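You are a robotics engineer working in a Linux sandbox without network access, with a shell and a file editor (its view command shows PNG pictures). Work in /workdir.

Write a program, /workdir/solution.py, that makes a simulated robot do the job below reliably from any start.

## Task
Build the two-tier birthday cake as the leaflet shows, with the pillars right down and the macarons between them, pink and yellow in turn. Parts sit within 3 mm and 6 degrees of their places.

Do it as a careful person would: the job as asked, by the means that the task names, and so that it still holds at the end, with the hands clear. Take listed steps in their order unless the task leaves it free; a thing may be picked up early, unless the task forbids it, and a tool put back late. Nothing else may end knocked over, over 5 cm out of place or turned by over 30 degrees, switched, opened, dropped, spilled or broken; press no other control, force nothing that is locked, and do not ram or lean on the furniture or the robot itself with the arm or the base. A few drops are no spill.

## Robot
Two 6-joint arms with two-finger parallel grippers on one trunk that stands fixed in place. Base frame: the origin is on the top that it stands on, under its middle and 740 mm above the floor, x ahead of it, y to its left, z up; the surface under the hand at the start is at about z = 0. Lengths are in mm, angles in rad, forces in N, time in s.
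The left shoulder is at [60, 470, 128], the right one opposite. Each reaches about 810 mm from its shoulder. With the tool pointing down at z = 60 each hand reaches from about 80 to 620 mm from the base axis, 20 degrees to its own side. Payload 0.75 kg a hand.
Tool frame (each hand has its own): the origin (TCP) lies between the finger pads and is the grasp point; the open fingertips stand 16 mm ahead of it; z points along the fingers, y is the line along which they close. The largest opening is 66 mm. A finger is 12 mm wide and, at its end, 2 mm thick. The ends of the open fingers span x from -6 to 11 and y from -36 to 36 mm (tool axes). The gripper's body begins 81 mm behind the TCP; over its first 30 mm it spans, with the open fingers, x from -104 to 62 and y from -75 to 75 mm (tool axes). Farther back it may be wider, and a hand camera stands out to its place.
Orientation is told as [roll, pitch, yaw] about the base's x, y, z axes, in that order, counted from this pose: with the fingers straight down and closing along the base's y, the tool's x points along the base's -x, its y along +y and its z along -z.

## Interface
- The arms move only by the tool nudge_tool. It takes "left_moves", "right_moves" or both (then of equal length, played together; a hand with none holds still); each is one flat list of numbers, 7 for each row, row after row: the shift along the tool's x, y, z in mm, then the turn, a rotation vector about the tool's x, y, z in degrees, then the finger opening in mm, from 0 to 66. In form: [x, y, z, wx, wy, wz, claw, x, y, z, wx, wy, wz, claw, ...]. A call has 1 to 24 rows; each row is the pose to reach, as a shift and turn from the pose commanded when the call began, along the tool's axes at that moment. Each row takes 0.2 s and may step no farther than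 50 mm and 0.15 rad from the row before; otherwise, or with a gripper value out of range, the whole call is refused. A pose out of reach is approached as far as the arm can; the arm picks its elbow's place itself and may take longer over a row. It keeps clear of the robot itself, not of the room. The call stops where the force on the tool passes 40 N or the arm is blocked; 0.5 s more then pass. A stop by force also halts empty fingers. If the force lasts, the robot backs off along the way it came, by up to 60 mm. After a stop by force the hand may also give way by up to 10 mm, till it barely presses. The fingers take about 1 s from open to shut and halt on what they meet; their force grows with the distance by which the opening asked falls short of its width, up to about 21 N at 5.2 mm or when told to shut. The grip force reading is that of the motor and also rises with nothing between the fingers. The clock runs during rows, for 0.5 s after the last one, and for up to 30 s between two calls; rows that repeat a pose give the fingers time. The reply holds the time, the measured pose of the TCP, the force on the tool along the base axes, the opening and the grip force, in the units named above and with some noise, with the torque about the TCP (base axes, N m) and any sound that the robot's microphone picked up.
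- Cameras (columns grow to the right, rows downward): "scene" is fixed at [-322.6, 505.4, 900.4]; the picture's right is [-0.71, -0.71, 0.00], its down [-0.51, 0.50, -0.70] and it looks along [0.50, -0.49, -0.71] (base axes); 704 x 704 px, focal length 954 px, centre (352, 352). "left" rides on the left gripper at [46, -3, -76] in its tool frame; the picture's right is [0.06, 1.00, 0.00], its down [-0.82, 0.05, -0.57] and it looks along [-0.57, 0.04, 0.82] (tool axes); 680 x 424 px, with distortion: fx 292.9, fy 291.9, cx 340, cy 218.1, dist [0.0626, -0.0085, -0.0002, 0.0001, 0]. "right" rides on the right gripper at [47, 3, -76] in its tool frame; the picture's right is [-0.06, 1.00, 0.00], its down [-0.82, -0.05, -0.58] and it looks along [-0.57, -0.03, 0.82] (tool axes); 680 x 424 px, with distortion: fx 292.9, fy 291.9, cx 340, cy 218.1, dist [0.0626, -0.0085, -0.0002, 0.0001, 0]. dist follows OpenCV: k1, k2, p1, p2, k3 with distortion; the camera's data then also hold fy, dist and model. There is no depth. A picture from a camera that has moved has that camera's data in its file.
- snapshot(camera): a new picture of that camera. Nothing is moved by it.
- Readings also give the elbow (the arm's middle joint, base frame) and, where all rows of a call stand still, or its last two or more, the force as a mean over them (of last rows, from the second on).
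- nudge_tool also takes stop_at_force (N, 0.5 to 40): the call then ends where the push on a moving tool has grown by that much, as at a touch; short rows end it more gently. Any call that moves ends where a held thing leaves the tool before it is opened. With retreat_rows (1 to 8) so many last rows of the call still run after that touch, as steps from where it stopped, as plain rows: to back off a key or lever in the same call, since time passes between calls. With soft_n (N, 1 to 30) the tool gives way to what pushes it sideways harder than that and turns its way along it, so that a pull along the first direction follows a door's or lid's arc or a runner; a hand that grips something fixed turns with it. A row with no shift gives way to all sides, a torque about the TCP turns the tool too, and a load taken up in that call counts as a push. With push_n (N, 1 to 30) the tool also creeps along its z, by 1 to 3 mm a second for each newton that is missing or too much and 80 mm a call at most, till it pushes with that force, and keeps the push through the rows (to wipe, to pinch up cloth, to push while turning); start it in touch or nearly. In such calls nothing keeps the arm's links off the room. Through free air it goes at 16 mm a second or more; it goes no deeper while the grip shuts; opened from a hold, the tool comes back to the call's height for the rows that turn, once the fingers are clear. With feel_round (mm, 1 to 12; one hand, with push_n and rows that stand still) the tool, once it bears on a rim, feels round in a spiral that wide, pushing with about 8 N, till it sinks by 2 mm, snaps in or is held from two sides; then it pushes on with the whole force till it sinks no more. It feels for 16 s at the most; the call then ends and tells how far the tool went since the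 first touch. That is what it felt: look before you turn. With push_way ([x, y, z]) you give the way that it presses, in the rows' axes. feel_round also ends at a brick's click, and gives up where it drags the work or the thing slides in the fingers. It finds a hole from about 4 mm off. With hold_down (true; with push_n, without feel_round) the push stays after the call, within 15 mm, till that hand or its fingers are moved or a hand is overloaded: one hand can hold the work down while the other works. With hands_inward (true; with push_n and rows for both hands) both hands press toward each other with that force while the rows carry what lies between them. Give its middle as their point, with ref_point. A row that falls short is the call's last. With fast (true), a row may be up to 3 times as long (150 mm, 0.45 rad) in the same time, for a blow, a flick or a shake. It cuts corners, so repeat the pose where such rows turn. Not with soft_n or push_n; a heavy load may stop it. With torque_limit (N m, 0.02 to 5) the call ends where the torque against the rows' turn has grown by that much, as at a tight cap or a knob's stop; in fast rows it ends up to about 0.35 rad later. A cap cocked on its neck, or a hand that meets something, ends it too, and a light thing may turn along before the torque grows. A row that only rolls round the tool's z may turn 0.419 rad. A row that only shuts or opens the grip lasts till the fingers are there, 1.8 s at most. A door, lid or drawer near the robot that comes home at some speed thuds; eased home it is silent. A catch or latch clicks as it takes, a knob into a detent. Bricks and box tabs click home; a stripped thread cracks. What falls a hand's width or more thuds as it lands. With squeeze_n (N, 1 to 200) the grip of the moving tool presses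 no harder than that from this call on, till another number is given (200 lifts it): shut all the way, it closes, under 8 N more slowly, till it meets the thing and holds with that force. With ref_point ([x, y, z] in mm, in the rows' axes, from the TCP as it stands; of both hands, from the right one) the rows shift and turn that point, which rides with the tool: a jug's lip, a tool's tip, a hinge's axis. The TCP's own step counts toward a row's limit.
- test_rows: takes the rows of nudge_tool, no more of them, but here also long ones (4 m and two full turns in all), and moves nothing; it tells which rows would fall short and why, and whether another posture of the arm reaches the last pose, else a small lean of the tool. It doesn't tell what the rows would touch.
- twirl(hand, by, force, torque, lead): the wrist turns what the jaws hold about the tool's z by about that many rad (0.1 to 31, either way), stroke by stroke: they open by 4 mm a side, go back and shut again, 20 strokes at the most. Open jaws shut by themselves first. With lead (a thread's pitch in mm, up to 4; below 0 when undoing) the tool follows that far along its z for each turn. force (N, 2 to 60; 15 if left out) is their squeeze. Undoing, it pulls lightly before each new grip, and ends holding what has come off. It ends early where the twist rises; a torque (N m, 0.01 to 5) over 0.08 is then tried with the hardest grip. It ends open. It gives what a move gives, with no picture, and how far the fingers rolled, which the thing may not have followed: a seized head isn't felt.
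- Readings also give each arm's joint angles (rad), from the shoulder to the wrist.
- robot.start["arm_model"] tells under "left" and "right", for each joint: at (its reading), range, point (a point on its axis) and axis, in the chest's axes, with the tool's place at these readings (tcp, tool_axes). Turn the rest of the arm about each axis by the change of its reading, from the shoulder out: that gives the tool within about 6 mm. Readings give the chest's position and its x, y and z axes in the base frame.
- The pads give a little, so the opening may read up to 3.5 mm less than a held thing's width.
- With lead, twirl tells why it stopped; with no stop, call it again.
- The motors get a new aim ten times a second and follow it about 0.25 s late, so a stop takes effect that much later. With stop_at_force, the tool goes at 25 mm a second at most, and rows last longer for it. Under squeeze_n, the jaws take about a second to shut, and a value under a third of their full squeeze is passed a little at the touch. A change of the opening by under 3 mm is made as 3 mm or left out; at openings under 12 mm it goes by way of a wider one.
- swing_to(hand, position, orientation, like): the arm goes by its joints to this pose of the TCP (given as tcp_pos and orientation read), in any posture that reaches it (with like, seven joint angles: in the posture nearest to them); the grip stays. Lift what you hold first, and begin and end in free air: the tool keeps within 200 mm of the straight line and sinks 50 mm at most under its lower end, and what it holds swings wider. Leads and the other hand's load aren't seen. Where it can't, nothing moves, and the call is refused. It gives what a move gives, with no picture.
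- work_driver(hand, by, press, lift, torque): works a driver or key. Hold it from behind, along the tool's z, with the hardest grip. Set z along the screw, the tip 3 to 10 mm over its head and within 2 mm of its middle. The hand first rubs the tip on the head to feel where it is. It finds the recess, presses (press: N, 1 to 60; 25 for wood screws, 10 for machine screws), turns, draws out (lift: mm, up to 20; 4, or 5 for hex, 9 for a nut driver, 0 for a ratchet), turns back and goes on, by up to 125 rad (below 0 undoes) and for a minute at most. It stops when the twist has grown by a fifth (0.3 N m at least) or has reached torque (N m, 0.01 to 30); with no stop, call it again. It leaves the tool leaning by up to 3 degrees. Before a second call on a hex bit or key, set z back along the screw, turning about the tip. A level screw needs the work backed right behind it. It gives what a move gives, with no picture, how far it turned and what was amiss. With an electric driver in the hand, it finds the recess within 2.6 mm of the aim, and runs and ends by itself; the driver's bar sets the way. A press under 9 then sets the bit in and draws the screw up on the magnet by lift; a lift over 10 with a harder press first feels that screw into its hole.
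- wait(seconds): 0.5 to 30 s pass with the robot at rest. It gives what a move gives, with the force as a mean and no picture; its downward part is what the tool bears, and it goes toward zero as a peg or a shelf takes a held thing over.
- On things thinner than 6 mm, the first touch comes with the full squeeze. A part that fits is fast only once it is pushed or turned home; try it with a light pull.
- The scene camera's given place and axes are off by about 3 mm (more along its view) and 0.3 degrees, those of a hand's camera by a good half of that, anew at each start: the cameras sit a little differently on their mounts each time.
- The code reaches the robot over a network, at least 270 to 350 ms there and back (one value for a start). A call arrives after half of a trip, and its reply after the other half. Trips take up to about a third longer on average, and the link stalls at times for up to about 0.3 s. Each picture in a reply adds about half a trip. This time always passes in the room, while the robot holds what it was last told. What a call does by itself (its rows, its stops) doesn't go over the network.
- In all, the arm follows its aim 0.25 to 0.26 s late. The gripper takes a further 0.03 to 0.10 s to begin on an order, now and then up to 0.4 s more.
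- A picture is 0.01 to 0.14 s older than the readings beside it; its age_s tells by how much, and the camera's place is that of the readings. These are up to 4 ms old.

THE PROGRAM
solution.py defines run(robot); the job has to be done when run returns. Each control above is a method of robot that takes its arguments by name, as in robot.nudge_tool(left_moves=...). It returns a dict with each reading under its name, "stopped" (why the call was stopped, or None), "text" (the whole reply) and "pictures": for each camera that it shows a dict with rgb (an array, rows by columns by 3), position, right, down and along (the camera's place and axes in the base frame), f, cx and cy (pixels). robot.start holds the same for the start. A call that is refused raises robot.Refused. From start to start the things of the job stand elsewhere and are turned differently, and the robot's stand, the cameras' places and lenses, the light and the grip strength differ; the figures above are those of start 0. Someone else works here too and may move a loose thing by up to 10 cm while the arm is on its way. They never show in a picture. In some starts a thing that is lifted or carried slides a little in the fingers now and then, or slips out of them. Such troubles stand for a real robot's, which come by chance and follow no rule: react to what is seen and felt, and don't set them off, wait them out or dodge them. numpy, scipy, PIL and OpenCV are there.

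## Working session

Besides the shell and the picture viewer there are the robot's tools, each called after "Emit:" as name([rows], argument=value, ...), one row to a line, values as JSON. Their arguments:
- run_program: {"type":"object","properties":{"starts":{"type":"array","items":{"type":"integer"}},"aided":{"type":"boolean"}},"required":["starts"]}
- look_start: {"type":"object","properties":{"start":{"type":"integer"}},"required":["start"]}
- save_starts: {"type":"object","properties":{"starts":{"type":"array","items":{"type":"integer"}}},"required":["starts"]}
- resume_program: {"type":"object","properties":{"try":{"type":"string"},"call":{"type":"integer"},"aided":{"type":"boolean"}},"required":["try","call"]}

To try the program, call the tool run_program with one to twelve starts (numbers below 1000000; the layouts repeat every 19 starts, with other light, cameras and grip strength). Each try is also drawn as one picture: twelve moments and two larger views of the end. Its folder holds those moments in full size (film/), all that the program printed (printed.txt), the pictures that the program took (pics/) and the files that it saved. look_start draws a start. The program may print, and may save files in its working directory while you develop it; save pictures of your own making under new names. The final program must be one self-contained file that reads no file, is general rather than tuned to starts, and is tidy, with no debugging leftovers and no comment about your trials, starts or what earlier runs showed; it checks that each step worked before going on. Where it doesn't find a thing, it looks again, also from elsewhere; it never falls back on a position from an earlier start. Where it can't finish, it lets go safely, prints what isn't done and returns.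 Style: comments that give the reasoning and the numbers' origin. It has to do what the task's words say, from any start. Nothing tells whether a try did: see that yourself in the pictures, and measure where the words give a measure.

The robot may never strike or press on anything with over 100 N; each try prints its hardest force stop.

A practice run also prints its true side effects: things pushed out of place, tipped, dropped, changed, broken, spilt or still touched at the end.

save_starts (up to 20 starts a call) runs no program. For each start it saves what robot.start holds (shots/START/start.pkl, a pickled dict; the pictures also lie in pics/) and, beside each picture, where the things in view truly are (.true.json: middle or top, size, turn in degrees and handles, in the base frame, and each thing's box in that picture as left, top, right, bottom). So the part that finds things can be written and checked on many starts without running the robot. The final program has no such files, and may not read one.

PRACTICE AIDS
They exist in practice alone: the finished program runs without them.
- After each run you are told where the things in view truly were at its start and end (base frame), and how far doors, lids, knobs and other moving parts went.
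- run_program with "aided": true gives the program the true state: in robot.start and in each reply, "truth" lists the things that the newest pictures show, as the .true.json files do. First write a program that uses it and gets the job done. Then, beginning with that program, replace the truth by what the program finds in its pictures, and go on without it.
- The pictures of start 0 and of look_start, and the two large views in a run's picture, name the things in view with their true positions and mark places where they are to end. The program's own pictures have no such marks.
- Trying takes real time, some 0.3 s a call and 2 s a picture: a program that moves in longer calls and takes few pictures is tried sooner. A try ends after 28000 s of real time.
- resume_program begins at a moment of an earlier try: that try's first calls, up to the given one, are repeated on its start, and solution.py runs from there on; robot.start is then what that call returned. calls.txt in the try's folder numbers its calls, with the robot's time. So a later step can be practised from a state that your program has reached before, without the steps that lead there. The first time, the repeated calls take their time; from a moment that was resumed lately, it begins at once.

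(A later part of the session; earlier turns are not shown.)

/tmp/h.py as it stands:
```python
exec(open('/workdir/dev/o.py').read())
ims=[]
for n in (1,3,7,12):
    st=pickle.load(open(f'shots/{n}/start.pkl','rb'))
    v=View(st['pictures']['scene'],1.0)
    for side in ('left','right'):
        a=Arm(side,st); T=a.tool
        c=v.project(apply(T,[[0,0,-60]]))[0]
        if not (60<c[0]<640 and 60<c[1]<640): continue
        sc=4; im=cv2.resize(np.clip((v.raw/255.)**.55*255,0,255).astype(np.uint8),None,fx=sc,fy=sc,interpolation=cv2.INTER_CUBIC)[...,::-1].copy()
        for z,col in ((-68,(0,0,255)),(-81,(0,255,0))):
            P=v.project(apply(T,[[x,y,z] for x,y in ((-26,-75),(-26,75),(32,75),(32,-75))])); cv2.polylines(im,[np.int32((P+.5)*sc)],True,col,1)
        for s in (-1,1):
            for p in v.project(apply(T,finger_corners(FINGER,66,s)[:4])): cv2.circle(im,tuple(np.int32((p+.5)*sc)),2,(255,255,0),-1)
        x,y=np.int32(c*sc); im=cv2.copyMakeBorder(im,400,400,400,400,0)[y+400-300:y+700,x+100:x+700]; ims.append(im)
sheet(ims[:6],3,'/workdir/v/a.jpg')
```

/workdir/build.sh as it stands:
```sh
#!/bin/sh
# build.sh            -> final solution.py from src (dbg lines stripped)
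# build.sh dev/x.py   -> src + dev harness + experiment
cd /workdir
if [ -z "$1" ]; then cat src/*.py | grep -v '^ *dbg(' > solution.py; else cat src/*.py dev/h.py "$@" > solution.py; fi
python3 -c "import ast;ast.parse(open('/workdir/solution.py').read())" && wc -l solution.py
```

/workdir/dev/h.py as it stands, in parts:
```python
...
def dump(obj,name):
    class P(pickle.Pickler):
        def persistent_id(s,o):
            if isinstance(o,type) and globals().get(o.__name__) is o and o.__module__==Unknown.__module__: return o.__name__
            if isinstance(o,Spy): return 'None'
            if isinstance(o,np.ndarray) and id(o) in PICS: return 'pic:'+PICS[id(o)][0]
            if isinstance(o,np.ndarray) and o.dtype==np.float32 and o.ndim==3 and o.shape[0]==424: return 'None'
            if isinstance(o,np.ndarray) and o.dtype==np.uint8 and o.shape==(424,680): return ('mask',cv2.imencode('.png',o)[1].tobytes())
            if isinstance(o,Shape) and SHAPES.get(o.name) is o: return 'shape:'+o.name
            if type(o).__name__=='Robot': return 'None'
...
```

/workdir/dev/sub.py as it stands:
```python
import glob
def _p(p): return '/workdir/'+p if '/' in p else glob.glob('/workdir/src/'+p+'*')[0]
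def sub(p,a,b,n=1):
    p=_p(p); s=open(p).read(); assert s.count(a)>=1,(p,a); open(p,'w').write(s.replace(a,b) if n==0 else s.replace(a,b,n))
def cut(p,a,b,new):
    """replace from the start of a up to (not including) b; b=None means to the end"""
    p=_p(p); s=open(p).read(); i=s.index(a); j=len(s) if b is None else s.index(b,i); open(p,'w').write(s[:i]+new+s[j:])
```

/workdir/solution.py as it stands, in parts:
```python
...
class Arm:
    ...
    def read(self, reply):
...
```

Emit:
run_program(starts=[76,78,83,86,88,90,93,94,59,62], aided=true)

```text
start 76: the program crashed; ended at 115 s after 51 calls; force stops 0; side effects: none; picture: runs/047_start76/film.png
truly, at the start (base frame, mm): large blue cake middle [265.0, -46.0, 35.0], turned -90.0 degrees; white cake pillar middle [96.0, 230.0, 59.0], turned -125.0 degrees; white cake pillar middle [70.0, 193.0, 59.0], turned -125.0 degrees; white cake pillar middle [44.0, 156.0, 59.0], turned -125.0 degrees; white cake pillar middle [18.0, 119.0, 59.0], turned -125.0 degrees; pink macaron middle [67.0, -107.0, 11.0], turned -16.0 degrees; yellow macaron middle [204.0, -205.0, 11.0], turned -86.0 degrees; pink macaron middle [261.0, -478.0, 11.0], turned -76.0 degrees; yellow macaron middle [214.0, -386.0, 11.0], turned 76.0 degrees; small white cake middle [299.0, -274.0, 69.0], turned -106.0 degrees; red candle middle [327.0, 275.0, 45.0], turned -64.0 degrees; red candle middle [345.0, 239.0, 45.0], turned -64.0 degrees; red candle middle [380.0, 167.0, 45.0], turned -64.0 degrees; red candle middle [398.0, 131.0, 45.0], turned -64.0 degrees; gold star topper middle [211.0, 407.0, 6.0], turned 178.0 degrees; steel riser ring middle [299.0, -274.0, 25.0], turned -106.0 degrees
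truly, at the end (base frame, mm): large blue cake middle [265.0, -46.0, 35.0], turned -90.0 degrees; white cake pillar middle [96.0, 230.0, 59.0], turned -125.0 degrees; white cake pillar middle [70.0, 193.0, 59.0], turned -125.0 degrees; white cake pillar middle [44.0, 156.0, 59.0], turned -125.0 degrees; white cake pillar middle [18.0, 119.0, 59.0], turned -125.0 degrees; pink macaron middle [67.0, -107.0, 11.0], turned -16.0 degrees; yellow macaron middle [204.0, -205.0, 11.0], turned -86.0 degrees; pink macaron middle [261.0, -478.0, 11.0], turned -76.0 degrees; yellow macaron middle [214.0, -386.0, 11.0], turned 76.0 degrees; small white cake middle [299.0, -274.0, 69.0], turned -106.0 degrees; red candle middle [327.0, 275.0, 45.0], turned -64.0 degrees; red candle middle [345.0, 239.0, 45.0], turned -64.0 degrees; red candle middle [380.0, 167.0, 45.0], turned -64.0 degrees; red candle middle [398.0, 131.0, 45.0], turned -64.0 degrees; gold star topper middle [211.0, 407.0, 6.0], turned 178.0 degrees; steel riser ring middle [299.0, -274.0, 25.0], turned -106.0 degrees
 1, 57, 57, 57])
                    ~~~~~~^^^^^^^^^^^^^^^^^^^^^
  File "solution.py", line 2284, in record
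    RECS.append(0); nm='rec%03d.pkl'%len(RECS); dump((S,views,things,dict(S.robot.truth)),nm); return nm
                                                ~~~~^^^^^^^^^^^^^^^^^^^^^^^^^^^^^^^^^^^^^^^^^
  File "solution.py", line 2245, in dump
    with open(name,'wb') as f: P(f).dump(obj)
                               ~~~~~~~~~^^^^^
AttributeError: Can't get local object 'run.<locals>.noted'

Traceback (most recent call last):
  File "solution.py", line 2333, in run
    dbg('END call',R.n,'t',R.t,keep(S))
                               ~~~~^^^
  File "solution.py", line 2280, in keep
    dump(S,'st%03d.pkl'%S.robot.n); return 'real %.0f cpu %.0f'%(time.time()-T0,time.process_time())
    ~~~~^^^^^^^^^^^^^^^^^^^^^^^^^^
  File "solution.py", line 2245, in dump
    with open(name,'wb') as f: P(f).dump(obj)
                               ~~~~~~~~~^^^^^
AttributeError: Can't get local object 'run.<locals>.noted'

start 78: the program crashed; ended at 115 s after 51 calls; force stops 0; side effects: none; picture: runs/047_start78/film.png
truly, at the start (base frame, mm): large blue cake middle [292.0, -92.0, 35.0], turned 86.0 degrees; white cake pillar middle [302.0, 218.0, 59.0], turned -84.0 degrees; white cake pillar middle [307.0, 174.0, 59.0], turned -84.0 degrees; white cake pillar middle [312.0, 129.0, 59.0], turned -84.0 degrees; white cake pillar middle [317.0, 84.0, 59.0], turned -84.0 degrees; pink macaron middle [260.0, -258.0, 11.0], turned -117.0 degrees; yellow macaron middle [357.0, -297.0, 11.0], turned -61.0 degrees; pink macaron middle [197.0, -382.0, 11.0], turned -125.0 degrees; yellow macaron middle [281.0, -448.0, 11.0], turned -112.0 degrees; small white cake middle [380.0, -386.0, 69.0], turned -110.0 degrees; red candle middle [406.0, 129.0, 45.0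], turned -86.0 degrees; red candle middle [409.0, 89.0, 45.0], turned -86.0 degrees; gold star topper middle [491.0, -70.0, 6.0], turned 39.0 degrees; pillar block middle [309.0, 151.0, 18.0], turned -84.0 degrees; candle block middle [404.0, 169.0, 13.0], turned -86.0 degrees; steel riser ring middle [380.0, -386.0, 25.0], turned -110.0 degrees
truly, at the end (base frame, mm): large blue cake middle [292.0, -92.0, 35.0], turned 86.0 degrees; white cake pillar middle [302.0, 218.0, 59.0], turned -84.0 degrees; white cake pillar middle [307.0, 174.0, 59.0], turned -84.0 degrees; white cake pillar middle [312.0, 129.0, 59.0], turned -84.0 degrees; white cake pillar middle [317.0, 84.0, 59.0], turned -84.0 degrees; yellow macaron middle [357.0, -297.0, 11.0], turned -61.0 degrees; pink macaron middle [197.0, -382.0, 11.0], turned -125.0 degrees; yellow macaron middle [281.0, -448.0, 11.0], turned -112.0 degrees; small white cake middle [380.0, -386.0, 69.0], turned -110.0 degrees; red candle middle [398.0, 249.0, 45.0], turned -86.0 degrees; red candle middle [401.0, 209.0, 45.0], turned -86.0 degrees; red candle middle [406.0, 129.0, 45.0], turned -86.0 degrees; red candle middle [409.0, 89.0, 45.0], turned -86.0 degrees; gold star topper middle [491.0, -70.0, 6.0], turned 39.0 degrees; steel riser ring middle [380.0, -386.0, 25.0], turned -110.0 degrees; pillar block middle [309.0, 151.0, 18.0], turned -84.0 degrees
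 1, 57, 57, 57])
                    ~~~~~~^^^^^^^^^^^^^^^^^^^^^
  File "solution.py", line 2284, in record
    RECS.append(0); nm='rec%03d.pkl'%len(RECS); dump((S,views,things,dict(S.robot.truth)),nm); return nm
                                                ~~~~^^^^^^^^^^^^^^^^^^^^^^^^^^^^^^^^^^^^^^^^^
  File "solution.py", line 2245, in dump
    with open(name,'wb') as f: P(f).dump(obj)
                               ~~~~~~~~~^^^^^
AttributeError: Can't get local object 'run.<locals>.noted'

Traceback (most recent call last):
  File "solution.py", line 2333, in run
    dbg('END call',R.n,'t',R.t,keep(S))
                               ~~~~^^^
  File "solution.py", line 2280, in keep
    dump(S,'st%03d.pkl'%S.robot.n); return 'real %.0f cpu %.0f'%(time.time()-T0,time.process_time())
    ~~~~^^^^^^^^^^^^^^^^^^^^^^^^^^
  File "solution.py", line 2245, in dump
    with open(name,'wb') as f: P(f).dump(obj)
                               ~~~~~~~~~^^^^^
AttributeError: Can't get local object 'run.<locals>.noted'

start 83: the program crashed; ended at 116 s after 51 calls; force stops 0; side effects: none; picture: runs/047_start83/film.png
truly, at the start (base frame, mm): large blue cake middle [243.0, 63.0, 35.0], turned -94.0 degrees; white cake pillar middle [182.0, 365.0, 59.0], turned -74.0 degrees; white cake pillar middle [194.0, 322.0, 59.0], turned -74.0 degrees; white cake pillar middle [206.0, 278.0, 59.0], turned -74.0 degrees; white cake pillar middle [218.0, 235.0, 59.0], turned -74.0 degrees; pink macaron middle [146.0, -119.0, 11.0], turned -65.0 degrees; yellow macaron middle [210.0, -155.0, 11.0], turned -82.0 degrees; pink macaron middle [260.0, -353.0, 11.0], turned -49.0 degrees; yellow macaron middle [146.0, -215.0, 11.0], turned -157.0 degrees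; small white cake middle [329.0, -174.0, 69.0], turned -70.0 degrees; red candle middle [337.0, 417.0, 45.0], turned -95.0 degrees; red candle middle [334.0, 377.0, 45.0], turned -95.0 degrees; red candle middle [327.0, 297.0, 45.0], turned -95.0 degrees; red candle middle [323.0, 257.0, 45.0], turned -95.0 degrees; gold star topper middle [429.0, 378.0, 6.0], turned -177.0 degrees; steel riser ring middle [329.0, -174.0, 25.0], turned -70.0 degrees
truly, at the end (base frame, mm): large blue cake middle [243.0, 63.0, 35.0], turned -94.0 degrees; white cake pillar middle [182.0, 365.0, 59.0], turned -74.0 degrees; white cake pillar middle [194.0, 322.0, 59.0], turned -74.0 degrees; white cake pillar middle [206.0, 278.0, 59.0], turned -74.0 degrees; white cake pillar middle [218.0, 235.0, 59.0], turned -74.0 degrees; pink macaron middle [146.0, -119.0, 11.0], turned -65.0 degrees; yellow macaron middle [210.0, -155.0, 11.0], turned -82.0 degrees; pink macaron middle [260.0, -353.0, 11.0], turned -49.0 degrees; yellow macaron middle [146.0, -215.0, 11.0], turned -157.0 degrees; small white cake middle [329.0, -174.0, 69.0], turned -70.0 degrees; red candle middle [337.0, 417.0, 45.0], turned -95.0 degrees; red candle middle [334.0, 377.0, 45.0], turned -95.0 degrees; red candle middle [327.0, 297.0, 45.0], turned -95.0 degrees; red candle middle [323.0, 257.0, 45.0], turned -95.0 degrees; gold star topper middle [429.0, 378.0, 6.0], turned -177.0 degrees; steel riser ring middle [329.0, -174.0, 25.0], turned -70.0 degrees
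 1, 57, 57, 57])
                    ~~~~~~^^^^^^^^^^^^^^^^^^^^^
  File "solution.py", line 2284, in record
    RECS.append(0); nm='rec%03d.pkl'%len(RECS); dump((S,views,things,dict(S.robot.truth)),nm); return nm
                                                ~~~~^^^^^^^^^^^^^^^^^^^^^^^^^^^^^^^^^^^^^^^^^
  File "solution.py", line 2245, in dump
    with open(name,'wb') as f: P(f).dump(obj)
                               ~~~~~~~~~^^^^^
AttributeError: Can't get local object 'run.<locals>.noted'

Traceback (most recent call last):
  File "solution.py", line 2333, in run
    dbg('END call',R.n,'t',R.t,keep(S))
                               ~~~~^^^
  File "solution.py", line 2280, in keep
    dump(S,'st%03d.pkl'%S.robot.n); return 'real %.0f cpu %.0f'%(time.time()-T0,time.process_time())
    ~~~~^^^^^^^^^^^^^^^^^^^^^^^^^^
  File "solution.py", line 2245, in dump
    with open(name,'wb') as f: P(f).dump(obj)
                               ~~~~~~~~~^^^^^
AttributeError: Can't get local object 'run.<locals>.noted'

start 86: the program crashed; ended at 110 s after 51 calls; force stops 0; side effects: none; picture: runs/047_start86/film.png
truly, at the start (base frame, mm): large blue cake middle [319.0, -41.0, 35.0], turned -180.0 degrees; white cake pillar middle [201.0, 270.0, 59.0], turned -70.0 degrees; white cake pillar middle [217.0, 228.0, 59.0], turned -70.0 degrees; white cake pillar middle [232.0, 186.0, 59.0], turned -70.0 degrees; white cake pillar middle [248.0, 144.0, 59.0], turned -70.0 degrees; pink macaron middle [149.0, -114.0, 11.0], turned -73.0 degrees; yellow macaron middle [145.0, -225.0, 11.0], turned -83.0 degrees; pink macaron middle [199.0, -311.0, 11.0], turned 68.0 degrees; yellow macaron middle [381.0, -389.0, 11.0], turned -56.0 degrees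; small white cake middle [373.0, -278.0, 69.0], turned -98.0 degrees; red candle middle [429.0, 298.0, 45.0], turned -119.0 degrees; red candle middle [410.0, 263.0, 45.0], turned -119.0 degrees; red candle middle [371.0, 193.0, 45.0], turned -119.0 degrees; red candle middle [351.0, 158.0, 45.0], turned -119.0 degrees; gold star topper middle [312.0, 287.0, 6.0], turned -124.0 degrees; candle block middle [390.0, 228.0, 13.0], turned -119.0 degrees
truly, at the end (base frame, mm): large blue cake middle [319.0, -41.0, 35.0], turned -180.0 degrees; white cake pillar middle [201.0, 270.0, 59.0], turned -70.0 degrees; white cake pillar middle [217.0, 228.0, 59.0], turned -70.0 degrees; white cake pillar middle [232.0, 186.0, 59.0], turned -70.0 degrees; white cake pillar middle [248.0, 144.0, 59.0], turned -70.0 degrees; pink macaron middle [149.0, -114.0, 11.0], turned -73.0 degrees; yellow macaron middle [145.0, -225.0, 11.0], turned -83.0 degrees; pink macaron middle [199.0, -311.0, 11.0], turned 68.0 degrees; yellow macaron middle [381.0, -389.0, 11.0], turned -56.0 degrees; small white cake middle [373.0, -278.0, 69.0], turned -98.0 degrees; red candle middle [429.0, 298.0, 45.0], turned -119.0 degrees; red candle middle [410.0, 263.0, 45.0], turned -119.0 degrees; red candle middle [371.0, 193.0, 45.0], turned -119.0 degrees; red candle middle [351.0, 158.0, 45.0], turned -119.0 degrees; gold star topper middle [312.0, 287.0, 6.0], turned -124.0 degrees; steel riser ring middle [373.0, -278.0, 25.0], turned -98.0 degrees
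 1, 57, 57, 57])
                    ~~~~~~^^^^^^^^^^^^^^^^^^^^^
  File "solution.py", line 2284, in record
    RECS.append(0); nm='rec%03d.pkl'%len(RECS); dump((S,views,things,dict(S.robot.truth)),nm); return nm
                                                ~~~~^^^^^^^^^^^^^^^^^^^^^^^^^^^^^^^^^^^^^^^^^
  File "solution.py", line 2245, in dump
    with open(name,'wb') as f: P(f).dump(obj)
                               ~~~~~~~~~^^^^^
AttributeError: Can't get local object 'run.<locals>.noted'

Traceback (most recent call last):
  File "solution.py", line 2333, in run
    dbg('END call',R.n,'t',R.t,keep(S))
                               ~~~~^^^
  File "solution.py", line 2280, in keep
    dump(S,'st%03d.pkl'%S.robot.n); return 'real %.0f cpu %.0f'%(time.time()-T0,time.process_time())
    ~~~~^^^^^^^^^^^^^^^^^^^^^^^^^^
  File "solution.py", line 2245, in dump
    with open(name,'wb') as f: P(f).dump(obj)
                               ~~~~~~~~~^^^^^
AttributeError: Can't get local object 'run.<locals>.noted'

start 88: the program crashed; ended at 116 s after 52 calls; force stops 0; side effects: none; picture: runs/047_start88/film.png
truly, at the start (base frame, mm): large blue cake middle [316.0, -49.0, 35.0], turned -91.0 degrees; white cake pillar middle [148.0, 204.0, 59.0], turned -108.0 degrees; white cake pillar middle [135.0, 161.0, 59.0], turned -108.0 degrees; white cake pillar middle [121.0, 118.0, 59.0], turned -108.0 degrees; white cake pillar middle [107.0, 75.0, 59.0], turned -108.0 degrees; pink macaron middle [190.0, -224.0, 11.0], turned -85.0 degrees; yellow macaron middle [226.0, -297.0, 11.0], turned -102.0 degrees; pink macaron middle [296.0, -384.0, 11.0], turned -87.0 degrees; yellow macaron middle [120.0, -315.0, 11.0], turned -73.0 degrees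; small white cake middle [390.0, -312.0, 69.0], turned -89.0 degrees; red candle middle [265.0, 276.0, 45.0], turned -90.0 degrees; red candle middle [265.0, 236.0, 45.0], turned -90.0 degrees; red candle middle [264.0, 156.0, 45.0], turned -90.0 degrees; red candle middle [264.0, 116.0, 45.0], turned -90.0 degrees; gold star topper middle [388.0, 296.0, 6.0], turned 58.0 degrees; candle block middle [265.0, 196.0, 13.0], turned -90.0 degrees
truly, at the end (base frame, mm): large blue cake middle [316.0, -49.0, 35.0], turned -91.0 degrees; white cake pillar middle [148.0, 204.0, 59.0], turned -108.0 degrees; white cake pillar middle [135.0, 161.0, 59.0], turned -108.0 degrees; white cake pillar middle [121.0, 118.0, 59.0], turned -108.0 degrees; white cake pillar middle [107.0, 75.0, 59.0], turned -108.0 degrees; pink macaron middle [190.0, -224.0, 11.0], turned -85.0 degrees; yellow macaron middle [226.0, -297.0, 11.0], turned -102.0 degrees; pink macaron middle [296.0, -384.0, 11.0], turned -87.0 degrees; yellow macaron middle [120.0, -315.0, 11.0], turned -73.0 degrees; small white cake middle [390.0, -312.0, 69.0], turned -89.0 degrees; red candle middle [265.0, 276.0, 45.0], turned -90.0 degrees; red candle middle [265.0, 236.0, 45.0], turned -90.0 degrees; red candle middle [264.0, 156.0, 45.0], turned -90.0 degrees; red candle middle [264.0, 116.0, 45.0], turned -90.0 degrees; gold star topper middle [388.0, 296.0, 6.0], turned 58.0 degrees; pillar block middle [128.0, 140.0, 18.0], turned -108.0 degrees
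 1, 57, 57, 57])
                    ~~~~~~^^^^^^^^^^^^^^^^^^^^^
  File "solution.py", line 2284, in record
    RECS.append(0); nm='rec%03d.pkl'%len(RECS); dump((S,views,things,dict(S.robot.truth)),nm); return nm
                                                ~~~~^^^^^^^^^^^^^^^^^^^^^^^^^^^^^^^^^^^^^^^^^
  File "solution.py", line 2245, in dump
    with open(name,'wb') as f: P(f).dump(obj)
                               ~~~~~~~~~^^^^^
AttributeError: Can't get local object 'run.<locals>.noted'

Traceback (most recent call last):
  File "solution.py", line 2333, in run
    dbg('END call',R.n,'t',R.t,keep(S))
                               ~~~~^^^
  File "solution.py", line 2280, in keep
    dump(S,'st%03d.pkl'%S.robot.n); return 'real %.0f cpu %.0f'%(time.time()-T0,time.process_time())
    ~~~~^^^^^^^^^^^^^^^^^^^^^^^^^^
  File "solution.py", line 2245, in dump
    with open(name,'wb') as f: P(f).dump(obj)
                               ~~~~~~~~~^^^^^
AttributeError: Can't get local object 'run.<locals>.noted'

start 90: the program crashed; ended at 117 s after 52 calls; force stops 0; side effects: none; picture: runs/047_start90/film.png
truly, at the start (base frame, mm): large blue cake middle [203.0, -37.0, 35.0], turned -95.0 degrees; white cake pillar middle [157.0, 299.0, 59.0], turned -115.0 degrees; white cake pillar middle [138.0, 258.0, 59.0], turned -115.0 degrees; white cake pillar middle [119.0, 217.0, 59.0], turned -115.0 degrees; white cake pillar middle [100.0, 176.0, 59.0], turned -115.0 degrees; pink macaron middle [-1.0, -113.0, 11.0], turned 38.0 degrees; yellow macaron middle [219.0, -240.0, 11.0], turned -93.0 degrees; pink macaron middle [139.0, -298.0, 11.0], turned -95.0 degrees; yellow macaron middle [62.0, -284.0, 11.0], turned 136.0 degrees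; small white cake middle [253.0, -330.0, 69.0], turned -114.0 degrees; red candle middle [255.0, 308.0, 45.0], turned -81.0 degrees; red candle middle [261.0, 269.0, 45.0], turned -75.0 degrees; red candle middle [274.0, 189.0, 45.0], turned -81.0 degrees; red candle middle [280.0, 150.0, 45.0], turned -81.0 degrees; gold star topper middle [342.0, 265.0, 6.0], turned -38.0 degrees; cake leaflet middle [479.0, 13.0, 133.0], turned -98.0 degrees
truly, at the end (base frame, mm): large blue cake middle [203.0, -37.0, 35.0], turned -95.0 degrees; white cake pillar middle [157.0, 299.0, 59.0], turned -115.0 degrees; white cake pillar middle [138.0, 258.0, 59.0], turned -115.0 degrees; white cake pillar middle [119.0, 217.0, 59.0], turned -115.0 degrees; white cake pillar middle [100.0, 176.0, 59.0], turned -115.0 degrees; pink macaron middle [-1.0, -113.0, 11.0], turned 38.0 degrees; yellow macaron middle [219.0, -240.0, 11.0], turned -93.0 degrees; pink macaron middle [139.0, -298.0, 11.0], turned -95.0 degrees; yellow macaron middle [62.0, -284.0, 11.0], turned 136.0 degrees; small white cake middle [253.0, -330.0, 69.0], turned -114.0 degrees; red candle middle [255.0, 308.0, 45.0], turned -81.0 degrees; red candle middle [261.0, 269.0, 45.0], turned -75.0 degrees; red candle middle [274.0, 189.0, 45.0], turned -81.0 degrees; red candle middle [280.0, 150.0, 45.0], turned -81.0 degrees; gold star topper middle [342.0, 265.0, 6.0], turned -38.0 degrees; steel riser ring middle [253.0, -330.0, 25.0], turned -114.0 degrees
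 1, 57, 57, 57])
                    ~~~~~~^^^^^^^^^^^^^^^^^^^^^
  File "solution.py", line 2284, in record
    RECS.append(0); nm='rec%03d.pkl'%len(RECS); dump((S,views,things,dict(S.robot.truth)),nm); return nm
                                                ~~~~^^^^^^^^^^^^^^^^^^^^^^^^^^^^^^^^^^^^^^^^^
  File "solution.py", line 2245, in dump
    with open(name,'wb') as f: P(f).dump(obj)
                               ~~~~~~~~~^^^^^
AttributeError: Can't get local object 'run.<locals>.noted'

Traceback (most recent call last):
  File "solution.py", line 2333, in run
    dbg('END call',R.n,'t',R.t,keep(S))
                               ~~~~^^^
  File "solution.py", line 2280, in keep
    dump(S,'st%03d.pkl'%S.robot.n); return 'real %.0f cpu %.0f'%(time.time()-T0,time.process_time())
    ~~~~^^^^^^^^^^^^^^^^^^^^^^^^^^
  File "solution.py", line 2245, in dump
    with open(name,'wb') as f: P(f).dump(obj)
                               ~~~~~~~~~^^^^^
AttributeError: Can't get local object 'run.<locals>.noted'

start 93: the program crashed; ended at 114 s after 52 calls; force stops 0; side effects: none; picture: runs/047_start93/film.png
truly, at the start (base frame, mm): large blue cake middle [311.0, 50.0, 35.0], turned -105.0 degrees; white cake pillar middle [239.0, 370.0, 59.0], turned -64.0 degrees; white cake pillar middle [259.0, 329.0, 59.0], turned -64.0 degrees; white cake pillar middle [278.0, 289.0, 59.0], turned -64.0 degrees; white cake pillar middle [298.0, 248.0, 59.0], turned -64.0 degrees; pink macaron middle [314.0, -134.0, 11.0], turned -107.0 degrees; yellow macaron middle [186.0, -135.0, 11.0], turned -93.0 degrees; pink macaron middle [199.0, -305.0, 11.0], turned -104.0 degrees; yellow macaron middle [367.0, -302.0, 11.0], turned -73.0 degrees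; small white cake middle [437.0, -202.0, 69.0], turned -103.0 degrees; red candle middle [400.0, 390.0, 45.0], turned -90.0 degrees; red candle middle [400.0, 350.0, 45.0], turned -90.0 degrees; red candle middle [400.0, 270.0, 45.0], turned -90.0 degrees; red candle middle [400.0, 230.0, 45.0], turned -90.0 degrees; gold star topper middle [315.0, 476.0, 6.0], turned 84.0 degrees; steel riser ring middle [437.0, -202.0, 25.0], turned -103.0 degrees
truly, at the end (base frame, mm): large blue cake middle [311.0, 50.0, 35.0], turned -105.0 degrees; white cake pillar middle [239.0, 370.0, 59.0], turned -64.0 degrees; white cake pillar middle [259.0, 329.0, 59.0], turned -64.0 degrees; white cake pillar middle [278.0, 289.0, 59.0], turned -64.0 degrees; white cake pillar middle [298.0, 248.0, 59.0], turned -64.0 degrees; pink macaron middle [314.0, -134.0, 11.0], turned -107.0 degrees; yellow macaron middle [186.0, -135.0, 11.0], turned -93.0 degrees; pink macaron middle [199.0, -305.0, 11.0], turned -104.0 degrees; yellow macaron middle [367.0, -302.0, 11.0], turned -73.0 degrees; small white cake middle [437.0, -202.0, 69.0], turned -103.0 degrees; red candle middle [400.0, 390.0, 45.0], turned -90.0 degrees; red candle middle [400.0, 350.0, 45.0], turned -90.0 degrees; red candle middle [400.0, 230.0, 45.0], turned -90.0 degrees; gold star topper middle [315.0, 476.0, 6.0], turned 84.0 degrees; pillar block middle [269.0, 309.0, 18.0], turned -64.0 degrees; candle block middle [400.0, 310.0, 13.0], turned -90.0 degrees
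 1, 57, 57, 57])
                    ~~~~~~^^^^^^^^^^^^^^^^^^^^^
  File "solution.py", line 2284, in record
    RECS.append(0); nm='rec%03d.pkl'%len(RECS); dump((S,views,things,dict(S.robot.truth)),nm); return nm
                                                ~~~~^^^^^^^^^^^^^^^^^^^^^^^^^^^^^^^^^^^^^^^^^
  File "solution.py", line 2245, in dump
    with open(name,'wb') as f: P(f).dump(obj)
                               ~~~~~~~~~^^^^^
AttributeError: Can't get local object 'run.<locals>.noted'

Traceback (most recent call last):
  File "solution.py", line 2333, in run
    dbg('END call',R.n,'t',R.t,keep(S))
                               ~~~~^^^
  File "solution.py", line 2280, in keep
    dump(S,'st%03d.pkl'%S.robot.n); return 'real %.0f cpu %.0f'%(time.time()-T0,time.process_time())
    ~~~~^^^^^^^^^^^^^^^^^^^^^^^^^^
  File "solution.py", line 2245, in dump
    with open(name,'wb') as f: P(f).dump(obj)
                               ~~~~~~~~~^^^^^
AttributeError: Can't get local object 'run.<locals>.noted'

start 94: the program crashed; ended at 117 s after 52 calls; force stops 0; side effects: none; picture: runs/047_start94/film.png
truly, at the start (base frame, mm): large blue cake middle [189.0, -10.0, 35.0], turned -85.0 degrees; white cake pillar middle [229.0, 348.0, 59.0], turned -95.0 degrees; white cake pillar middle [225.0, 304.0, 59.0], turned -95.0 degrees; white cake pillar middle [221.0, 259.0, 59.0], turned -95.0 degrees; white cake pillar middle [217.0, 214.0, 59.0], turned -95.0 degrees; pink macaron middle [140.0, -175.0, 11.0], turned -99.0 degrees; yellow macaron middle [59.0, -191.0, 11.0], turned -79.0 degrees; pink macaron middle [238.0, -381.0, 11.0], turned -60.0 degrees; yellow macaron middle [134.0, -245.0, 11.0], turned -97.0 degrees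; small white cake middle [257.0, -250.0, 69.0], turned -93.0 degrees; red candle middle [310.0, 356.0, 45.0], turned -90.0 degrees; red candle middle [310.0, 316.0, 45.0], turned -90.0 degrees; red candle middle [310.0, 236.0, 45.0], turned -90.0 degrees; red candle middle [310.0, 196.0, 45.0], turned -90.0 degrees; gold star topper middle [94.0, 310.0, 6.0], turned -118.0 degrees; cake leaflet middle [494.0, 95.0, 133.0], turned -93.0 degrees
truly, at the end (base frame, mm): large blue cake middle [189.0, -10.0, 35.0], turned -85.0 degrees; white cake pillar middle [229.0, 348.0, 59.0], turned -95.0 degrees; white cake pillar middle [225.0, 304.0, 59.0], turned -95.0 degrees; white cake pillar middle [221.0, 259.0, 59.0], turned -95.0 degrees; white cake pillar middle [217.0, 214.0, 59.0], turned -95.0 degrees; pink macaron middle [140.0, -175.0, 11.0], turned -99.0 degrees; yellow macaron middle [59.0, -191.0, 11.0], turned -79.0 degrees; pink macaron middle [238.0, -381.0, 11.0], turned -60.0 degrees; yellow macaron middle [134.0, -245.0, 11.0], turned -97.0 degrees; small white cake middle [257.0, -250.0, 69.0], turned -93.0 degrees; red candle middle [310.0, 356.0, 45.0], turned -90.0 degrees; red candle middle [310.0, 316.0, 45.0], turned -90.0 degrees; red candle middle [310.0, 236.0, 45.0], turned -90.0 degrees; red candle middle [310.0, 196.0, 45.0], turned -90.0 degrees; gold star topper middle [94.0, 310.0, 6.0], turned -118.0 degrees; steel riser ring middle [257.0, -250.0, 25.0], turned -93.0 degrees
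 1, 57, 57, 57])
                    ~~~~~~^^^^^^^^^^^^^^^^^^^^^
  File "solution.py", line 2284, in record
    RECS.append(0); nm='rec%03d.pkl'%len(RECS); dump((S,views,things,dict(S.robot.truth)),nm); return nm
                                                ~~~~^^^^^^^^^^^^^^^^^^^^^^^^^^^^^^^^^^^^^^^^^
  File "solution.py", line 2245, in dump
    with open(name,'wb') as f: P(f).dump(obj)
                               ~~~~~~~~~^^^^^
AttributeError: Can't get local object 'run.<locals>.noted'

Traceback (most recent call last):
  File "solution.py", line 2333, in run
    dbg('END call',R.n,'t',R.t,keep(S))
                               ~~~~^^^
  File "solution.py", line 2280, in keep
    dump(S,'st%03d.pkl'%S.robot.n); return 'real %.0f cpu %.0f'%(time.time()-T0,time.process_time())
    ~~~~^^^^^^^^^^^^^^^^^^^^^^^^^^
  File "solution.py", line 2245, in dump
    with open(name,'wb') as f: P(f).dump(obj)
                               ~~~~~~~~~^^^^^
AttributeError: Can't get local object 'run.<locals>.noted'

start 59: the program crashed; ended at 120 s after 51 calls; force stops 0; side effects: none; picture: runs/047_start59/film.png
truly, at the start (base frame, mm): large blue cake middle [292.0, -92.0, 35.0], turned 86.0 degrees; white cake pillar middle [302.0, 218.0, 59.0], turned -84.0 degrees; white cake pillar middle [307.0, 174.0, 59.0], turned -84.0 degrees; white cake pillar middle [312.0, 129.0, 59.0], turned -84.0 degrees; white cake pillar middle [317.0, 84.0, 59.0], turned -84.0 degrees; pink macaron middle [260.0, -258.0, 11.0], turned -117.0 degrees; yellow macaron middle [357.0, -297.0, 11.0], turned -61.0 degrees; pink macaron middle [197.0, -382.0, 11.0], turned -125.0 degrees; yellow macaron middle [281.0, -448.0, 11.0], turned -112.0 degrees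; small white cake middle [380.0, -386.0, 69.0], turned -110.0 degrees; red candle middle [398.0, 249.0, 45.0], turned -86.0 degrees; red candle middle [401.0, 209.0, 45.0], turned -86.0 degrees; red candle middle [406.0, 129.0, 45.0], turned -86.0 degrees; red candle middle [409.0, 89.0, 45.0], turned -86.0 degrees; gold star topper middle [491.0, -70.0, 6.0], turned 39.0 degrees; pillar block middle [309.0, 151.0, 18.0], turned -84.0 degrees
truly, at the end (base frame, mm): large blue cake middle [292.0, -92.0, 35.0], turned 86.0 degrees; white cake pillar middle [302.0, 218.0, 59.0], turned -84.0 degrees; white cake pillar middle [307.0, 174.0, 59.0], turned -84.0 degrees; white cake pillar middle [312.0, 129.0, 59.0], turned -84.0 degrees; white cake pillar middle [317.0, 84.0, 59.0], turned -84.0 degrees; pink macaron middle [260.0, -258.0, 11.0], turned -117.0 degrees; yellow macaron middle [357.0, -297.0, 11.0], turned -61.0 degrees; pink macaron middle [197.0, -382.0, 11.0], turned -125.0 degrees; yellow macaron middle [281.0, -448.0, 11.0], turned -112.0 degrees; small white cake middle [380.0, -386.0, 69.0], turned -110.0 degrees; red candle middle [398.0, 249.0, 45.0], turned -86.0 degrees; red candle middle [401.0, 209.0, 45.0], turned -86.0 degrees; red candle middle [406.0, 129.0, 45.0], turned -86.0 degrees; red candle middle [409.0, 89.0, 45.0], turned -86.0 degrees; gold star topper middle [491.0, -70.0, 6.0], turned 39.0 degrees; steel riser ring middle [380.0, -386.0, 25.0], turned -110.0 degrees
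 1, 57, 57, 57])
                    ~~~~~~^^^^^^^^^^^^^^^^^^^^^
  File "solution.py", line 2284, in record
    RECS.append(0); nm='rec%03d.pkl'%len(RECS); dump((S,views,things,dict(S.robot.truth)),nm); return nm
                                                ~~~~^^^^^^^^^^^^^^^^^^^^^^^^^^^^^^^^^^^^^^^^^
  File "solution.py", line 2245, in dump
    with open(name,'wb') as f: P(f).dump(obj)
                               ~~~~~~~~~^^^^^
AttributeError: Can't get local object 'run.<locals>.noted'

Traceback (most recent call last):
  File "solution.py", line 2333, in run
    dbg('END call',R.n,'t',R.t,keep(S))
                               ~~~~^^^
  File "solution.py", line 2280, in keep
    dump(S,'st%03d.pkl'%S.robot.n); return 'real %.0f cpu %.0f'%(time.time()-T0,time.process_time())
    ~~~~^^^^^^^^^^^^^^^^^^^^^^^^^^
  File "solution.py", line 2245, in dump
    with open(name,'wb') as f: P(f).dump(obj)
                               ~~~~~~~~~^^^^^
AttributeError: Can't get local object 'run.<locals>.noted'

start 62: the program crashed; ended at 115 s after 51 calls; force stops 0; side effects: none; picture: runs/047_start62/film.png
truly, at the start (base frame, mm): large blue cake middle [223.0, 12.0, 35.0], turned -90.0 degrees; white cake pillar middle [133.0, 321.0, 59.0], turned -60.0 degrees; white cake pillar middle [156.0, 282.0, 59.0], turned -60.0 degrees; white cake pillar middle [179.0, 243.0, 59.0], turned -60.0 degrees; white cake pillar middle [202.0, 204.0, 59.0], turned -60.0 degrees; pink macaron middle [119.0, -168.0, 11.0], turned -81.0 degrees; yellow macaron middle [236.0, -153.0, 11.0], turned 92.0 degrees; pink macaron middle [61.0, -297.0, 11.0], turned -10.0 degrees; yellow macaron middle [289.0, -360.0, 11.0], turned -66.0 degrees; small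 white cake middle [277.0, -246.0, 69.0], turned -93.0 degrees; red candle middle [283.0, 365.0, 45.0], turned -85.0 degrees; red candle middle [286.0, 326.0, 45.0], turned -85.0 degrees; red candle middle [293.0, 246.0, 45.0], turned -85.0 degrees; red candle middle [297.0, 206.0, 45.0], turned -85.0 degrees; gold star topper middle [393.0, 118.0, 6.0], turned -39.0 degrees; cake leaflet middle [544.0, -50.0, 133.0], turned -89.0 degrees
truly, at the end (base frame, mm): large blue cake middle [223.0, 12.0, 35.0], turned -90.0 degrees; white cake pillar middle [133.0, 321.0, 59.0], turned -60.0 degrees; white cake pillar middle [156.0, 282.0, 59.0], turned -60.0 degrees; white cake pillar middle [179.0, 243.0, 59.0], turned -60.0 degrees; white cake pillar middle [202.0, 204.0, 59.0], turned -60.0 degrees; pink macaron middle [119.0, -168.0, 11.0], turned -81.0 degrees; yellow macaron middle [236.0, -153.0, 11.0], turned 92.0 degrees; pink macaron middle [61.0, -297.0, 11.0], turned -10.0 degrees; small white cake middle [277.0, -246.0, 69.0], turned -93.0 degrees; red candle middle [283.0, 365.0, 45.0], turned -85.0 degrees; red candle middle [286.0, 326.0, 45.0], turned -85.0 degrees; red candle middle [293.0, 246.0, 45.0], turned -85.0 degrees; red candle middle [297.0, 206.0, 45.0], turned -85.0 degrees; gold star topper middle [393.0, 118.0, 6.0], turned -39.0 degrees; steel riser ring middle [277.0, -246.0, 25.0], turned -93.0 degrees; candle block middle [290.0, 286.0, 13.0], turned -85.0 degrees
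 1, 57, 57, 57])
                    ~~~~~~^^^^^^^^^^^^^^^^^^^^^
  File "solution.py", line 2284, in record
    RECS.append(0); nm='rec%03d.pkl'%len(RECS); dump((S,views,things,dict(S.robot.truth)),nm); return nm
                                                ~~~~^^^^^^^^^^^^^^^^^^^^^^^^^^^^^^^^^^^^^^^^^
  File "solution.py", line 2245, in dump
    with open(name,'wb') as f: P(f).dump(obj)
                               ~~~~~~~~~^^^^^
AttributeError: Can't get local object 'run.<locals>.noted'

Traceback (most recent call last):
  File "solution.py", line 2333, in run
    dbg('END call',R.n,'t',R.t,keep(S))
                               ~~~~^^^
  File "solution.py", line 2280, in keep
    dump(S,'st%03d.pkl'%S.robot.n); return 'real %.0f cpu %.0f'%(time.time()-T0,time.process_time())
    ~~~~^^^^^^^^^^^^^^^^^^^^^^^^^^
  File "solution.py", line 2245, in dump
    with open(name,'wb') as f: P(f).dump(obj)
                               ~~~~~~~~~^^^^^
AttributeError: Can't get local object 'run.<locals>.noted'
```

```bash
cd /workdir; python3 - <<'E'
exec(open('/workdir/dev/sub.py').read())
sub('dev/h.py',"            if isinstance(o,Spy): return 'None'\n","            if isinstance(o,Spy) or type(o).__name__=='function' and '<locals>' in o.__qualname__: return 'None'\n")
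E
./build.sh dev/e25.py; cd /tmp && python3 - <<'E'
ns={'__name__':'x'}; exec(open('/workdir/solution.py').read(),ns)
def f():
    def g(): pass
    return g
ns['dump']({'a':f()},'/tmp/t.pkl'); print('ok')
E
```

```text
2333 solution.py
ok
```

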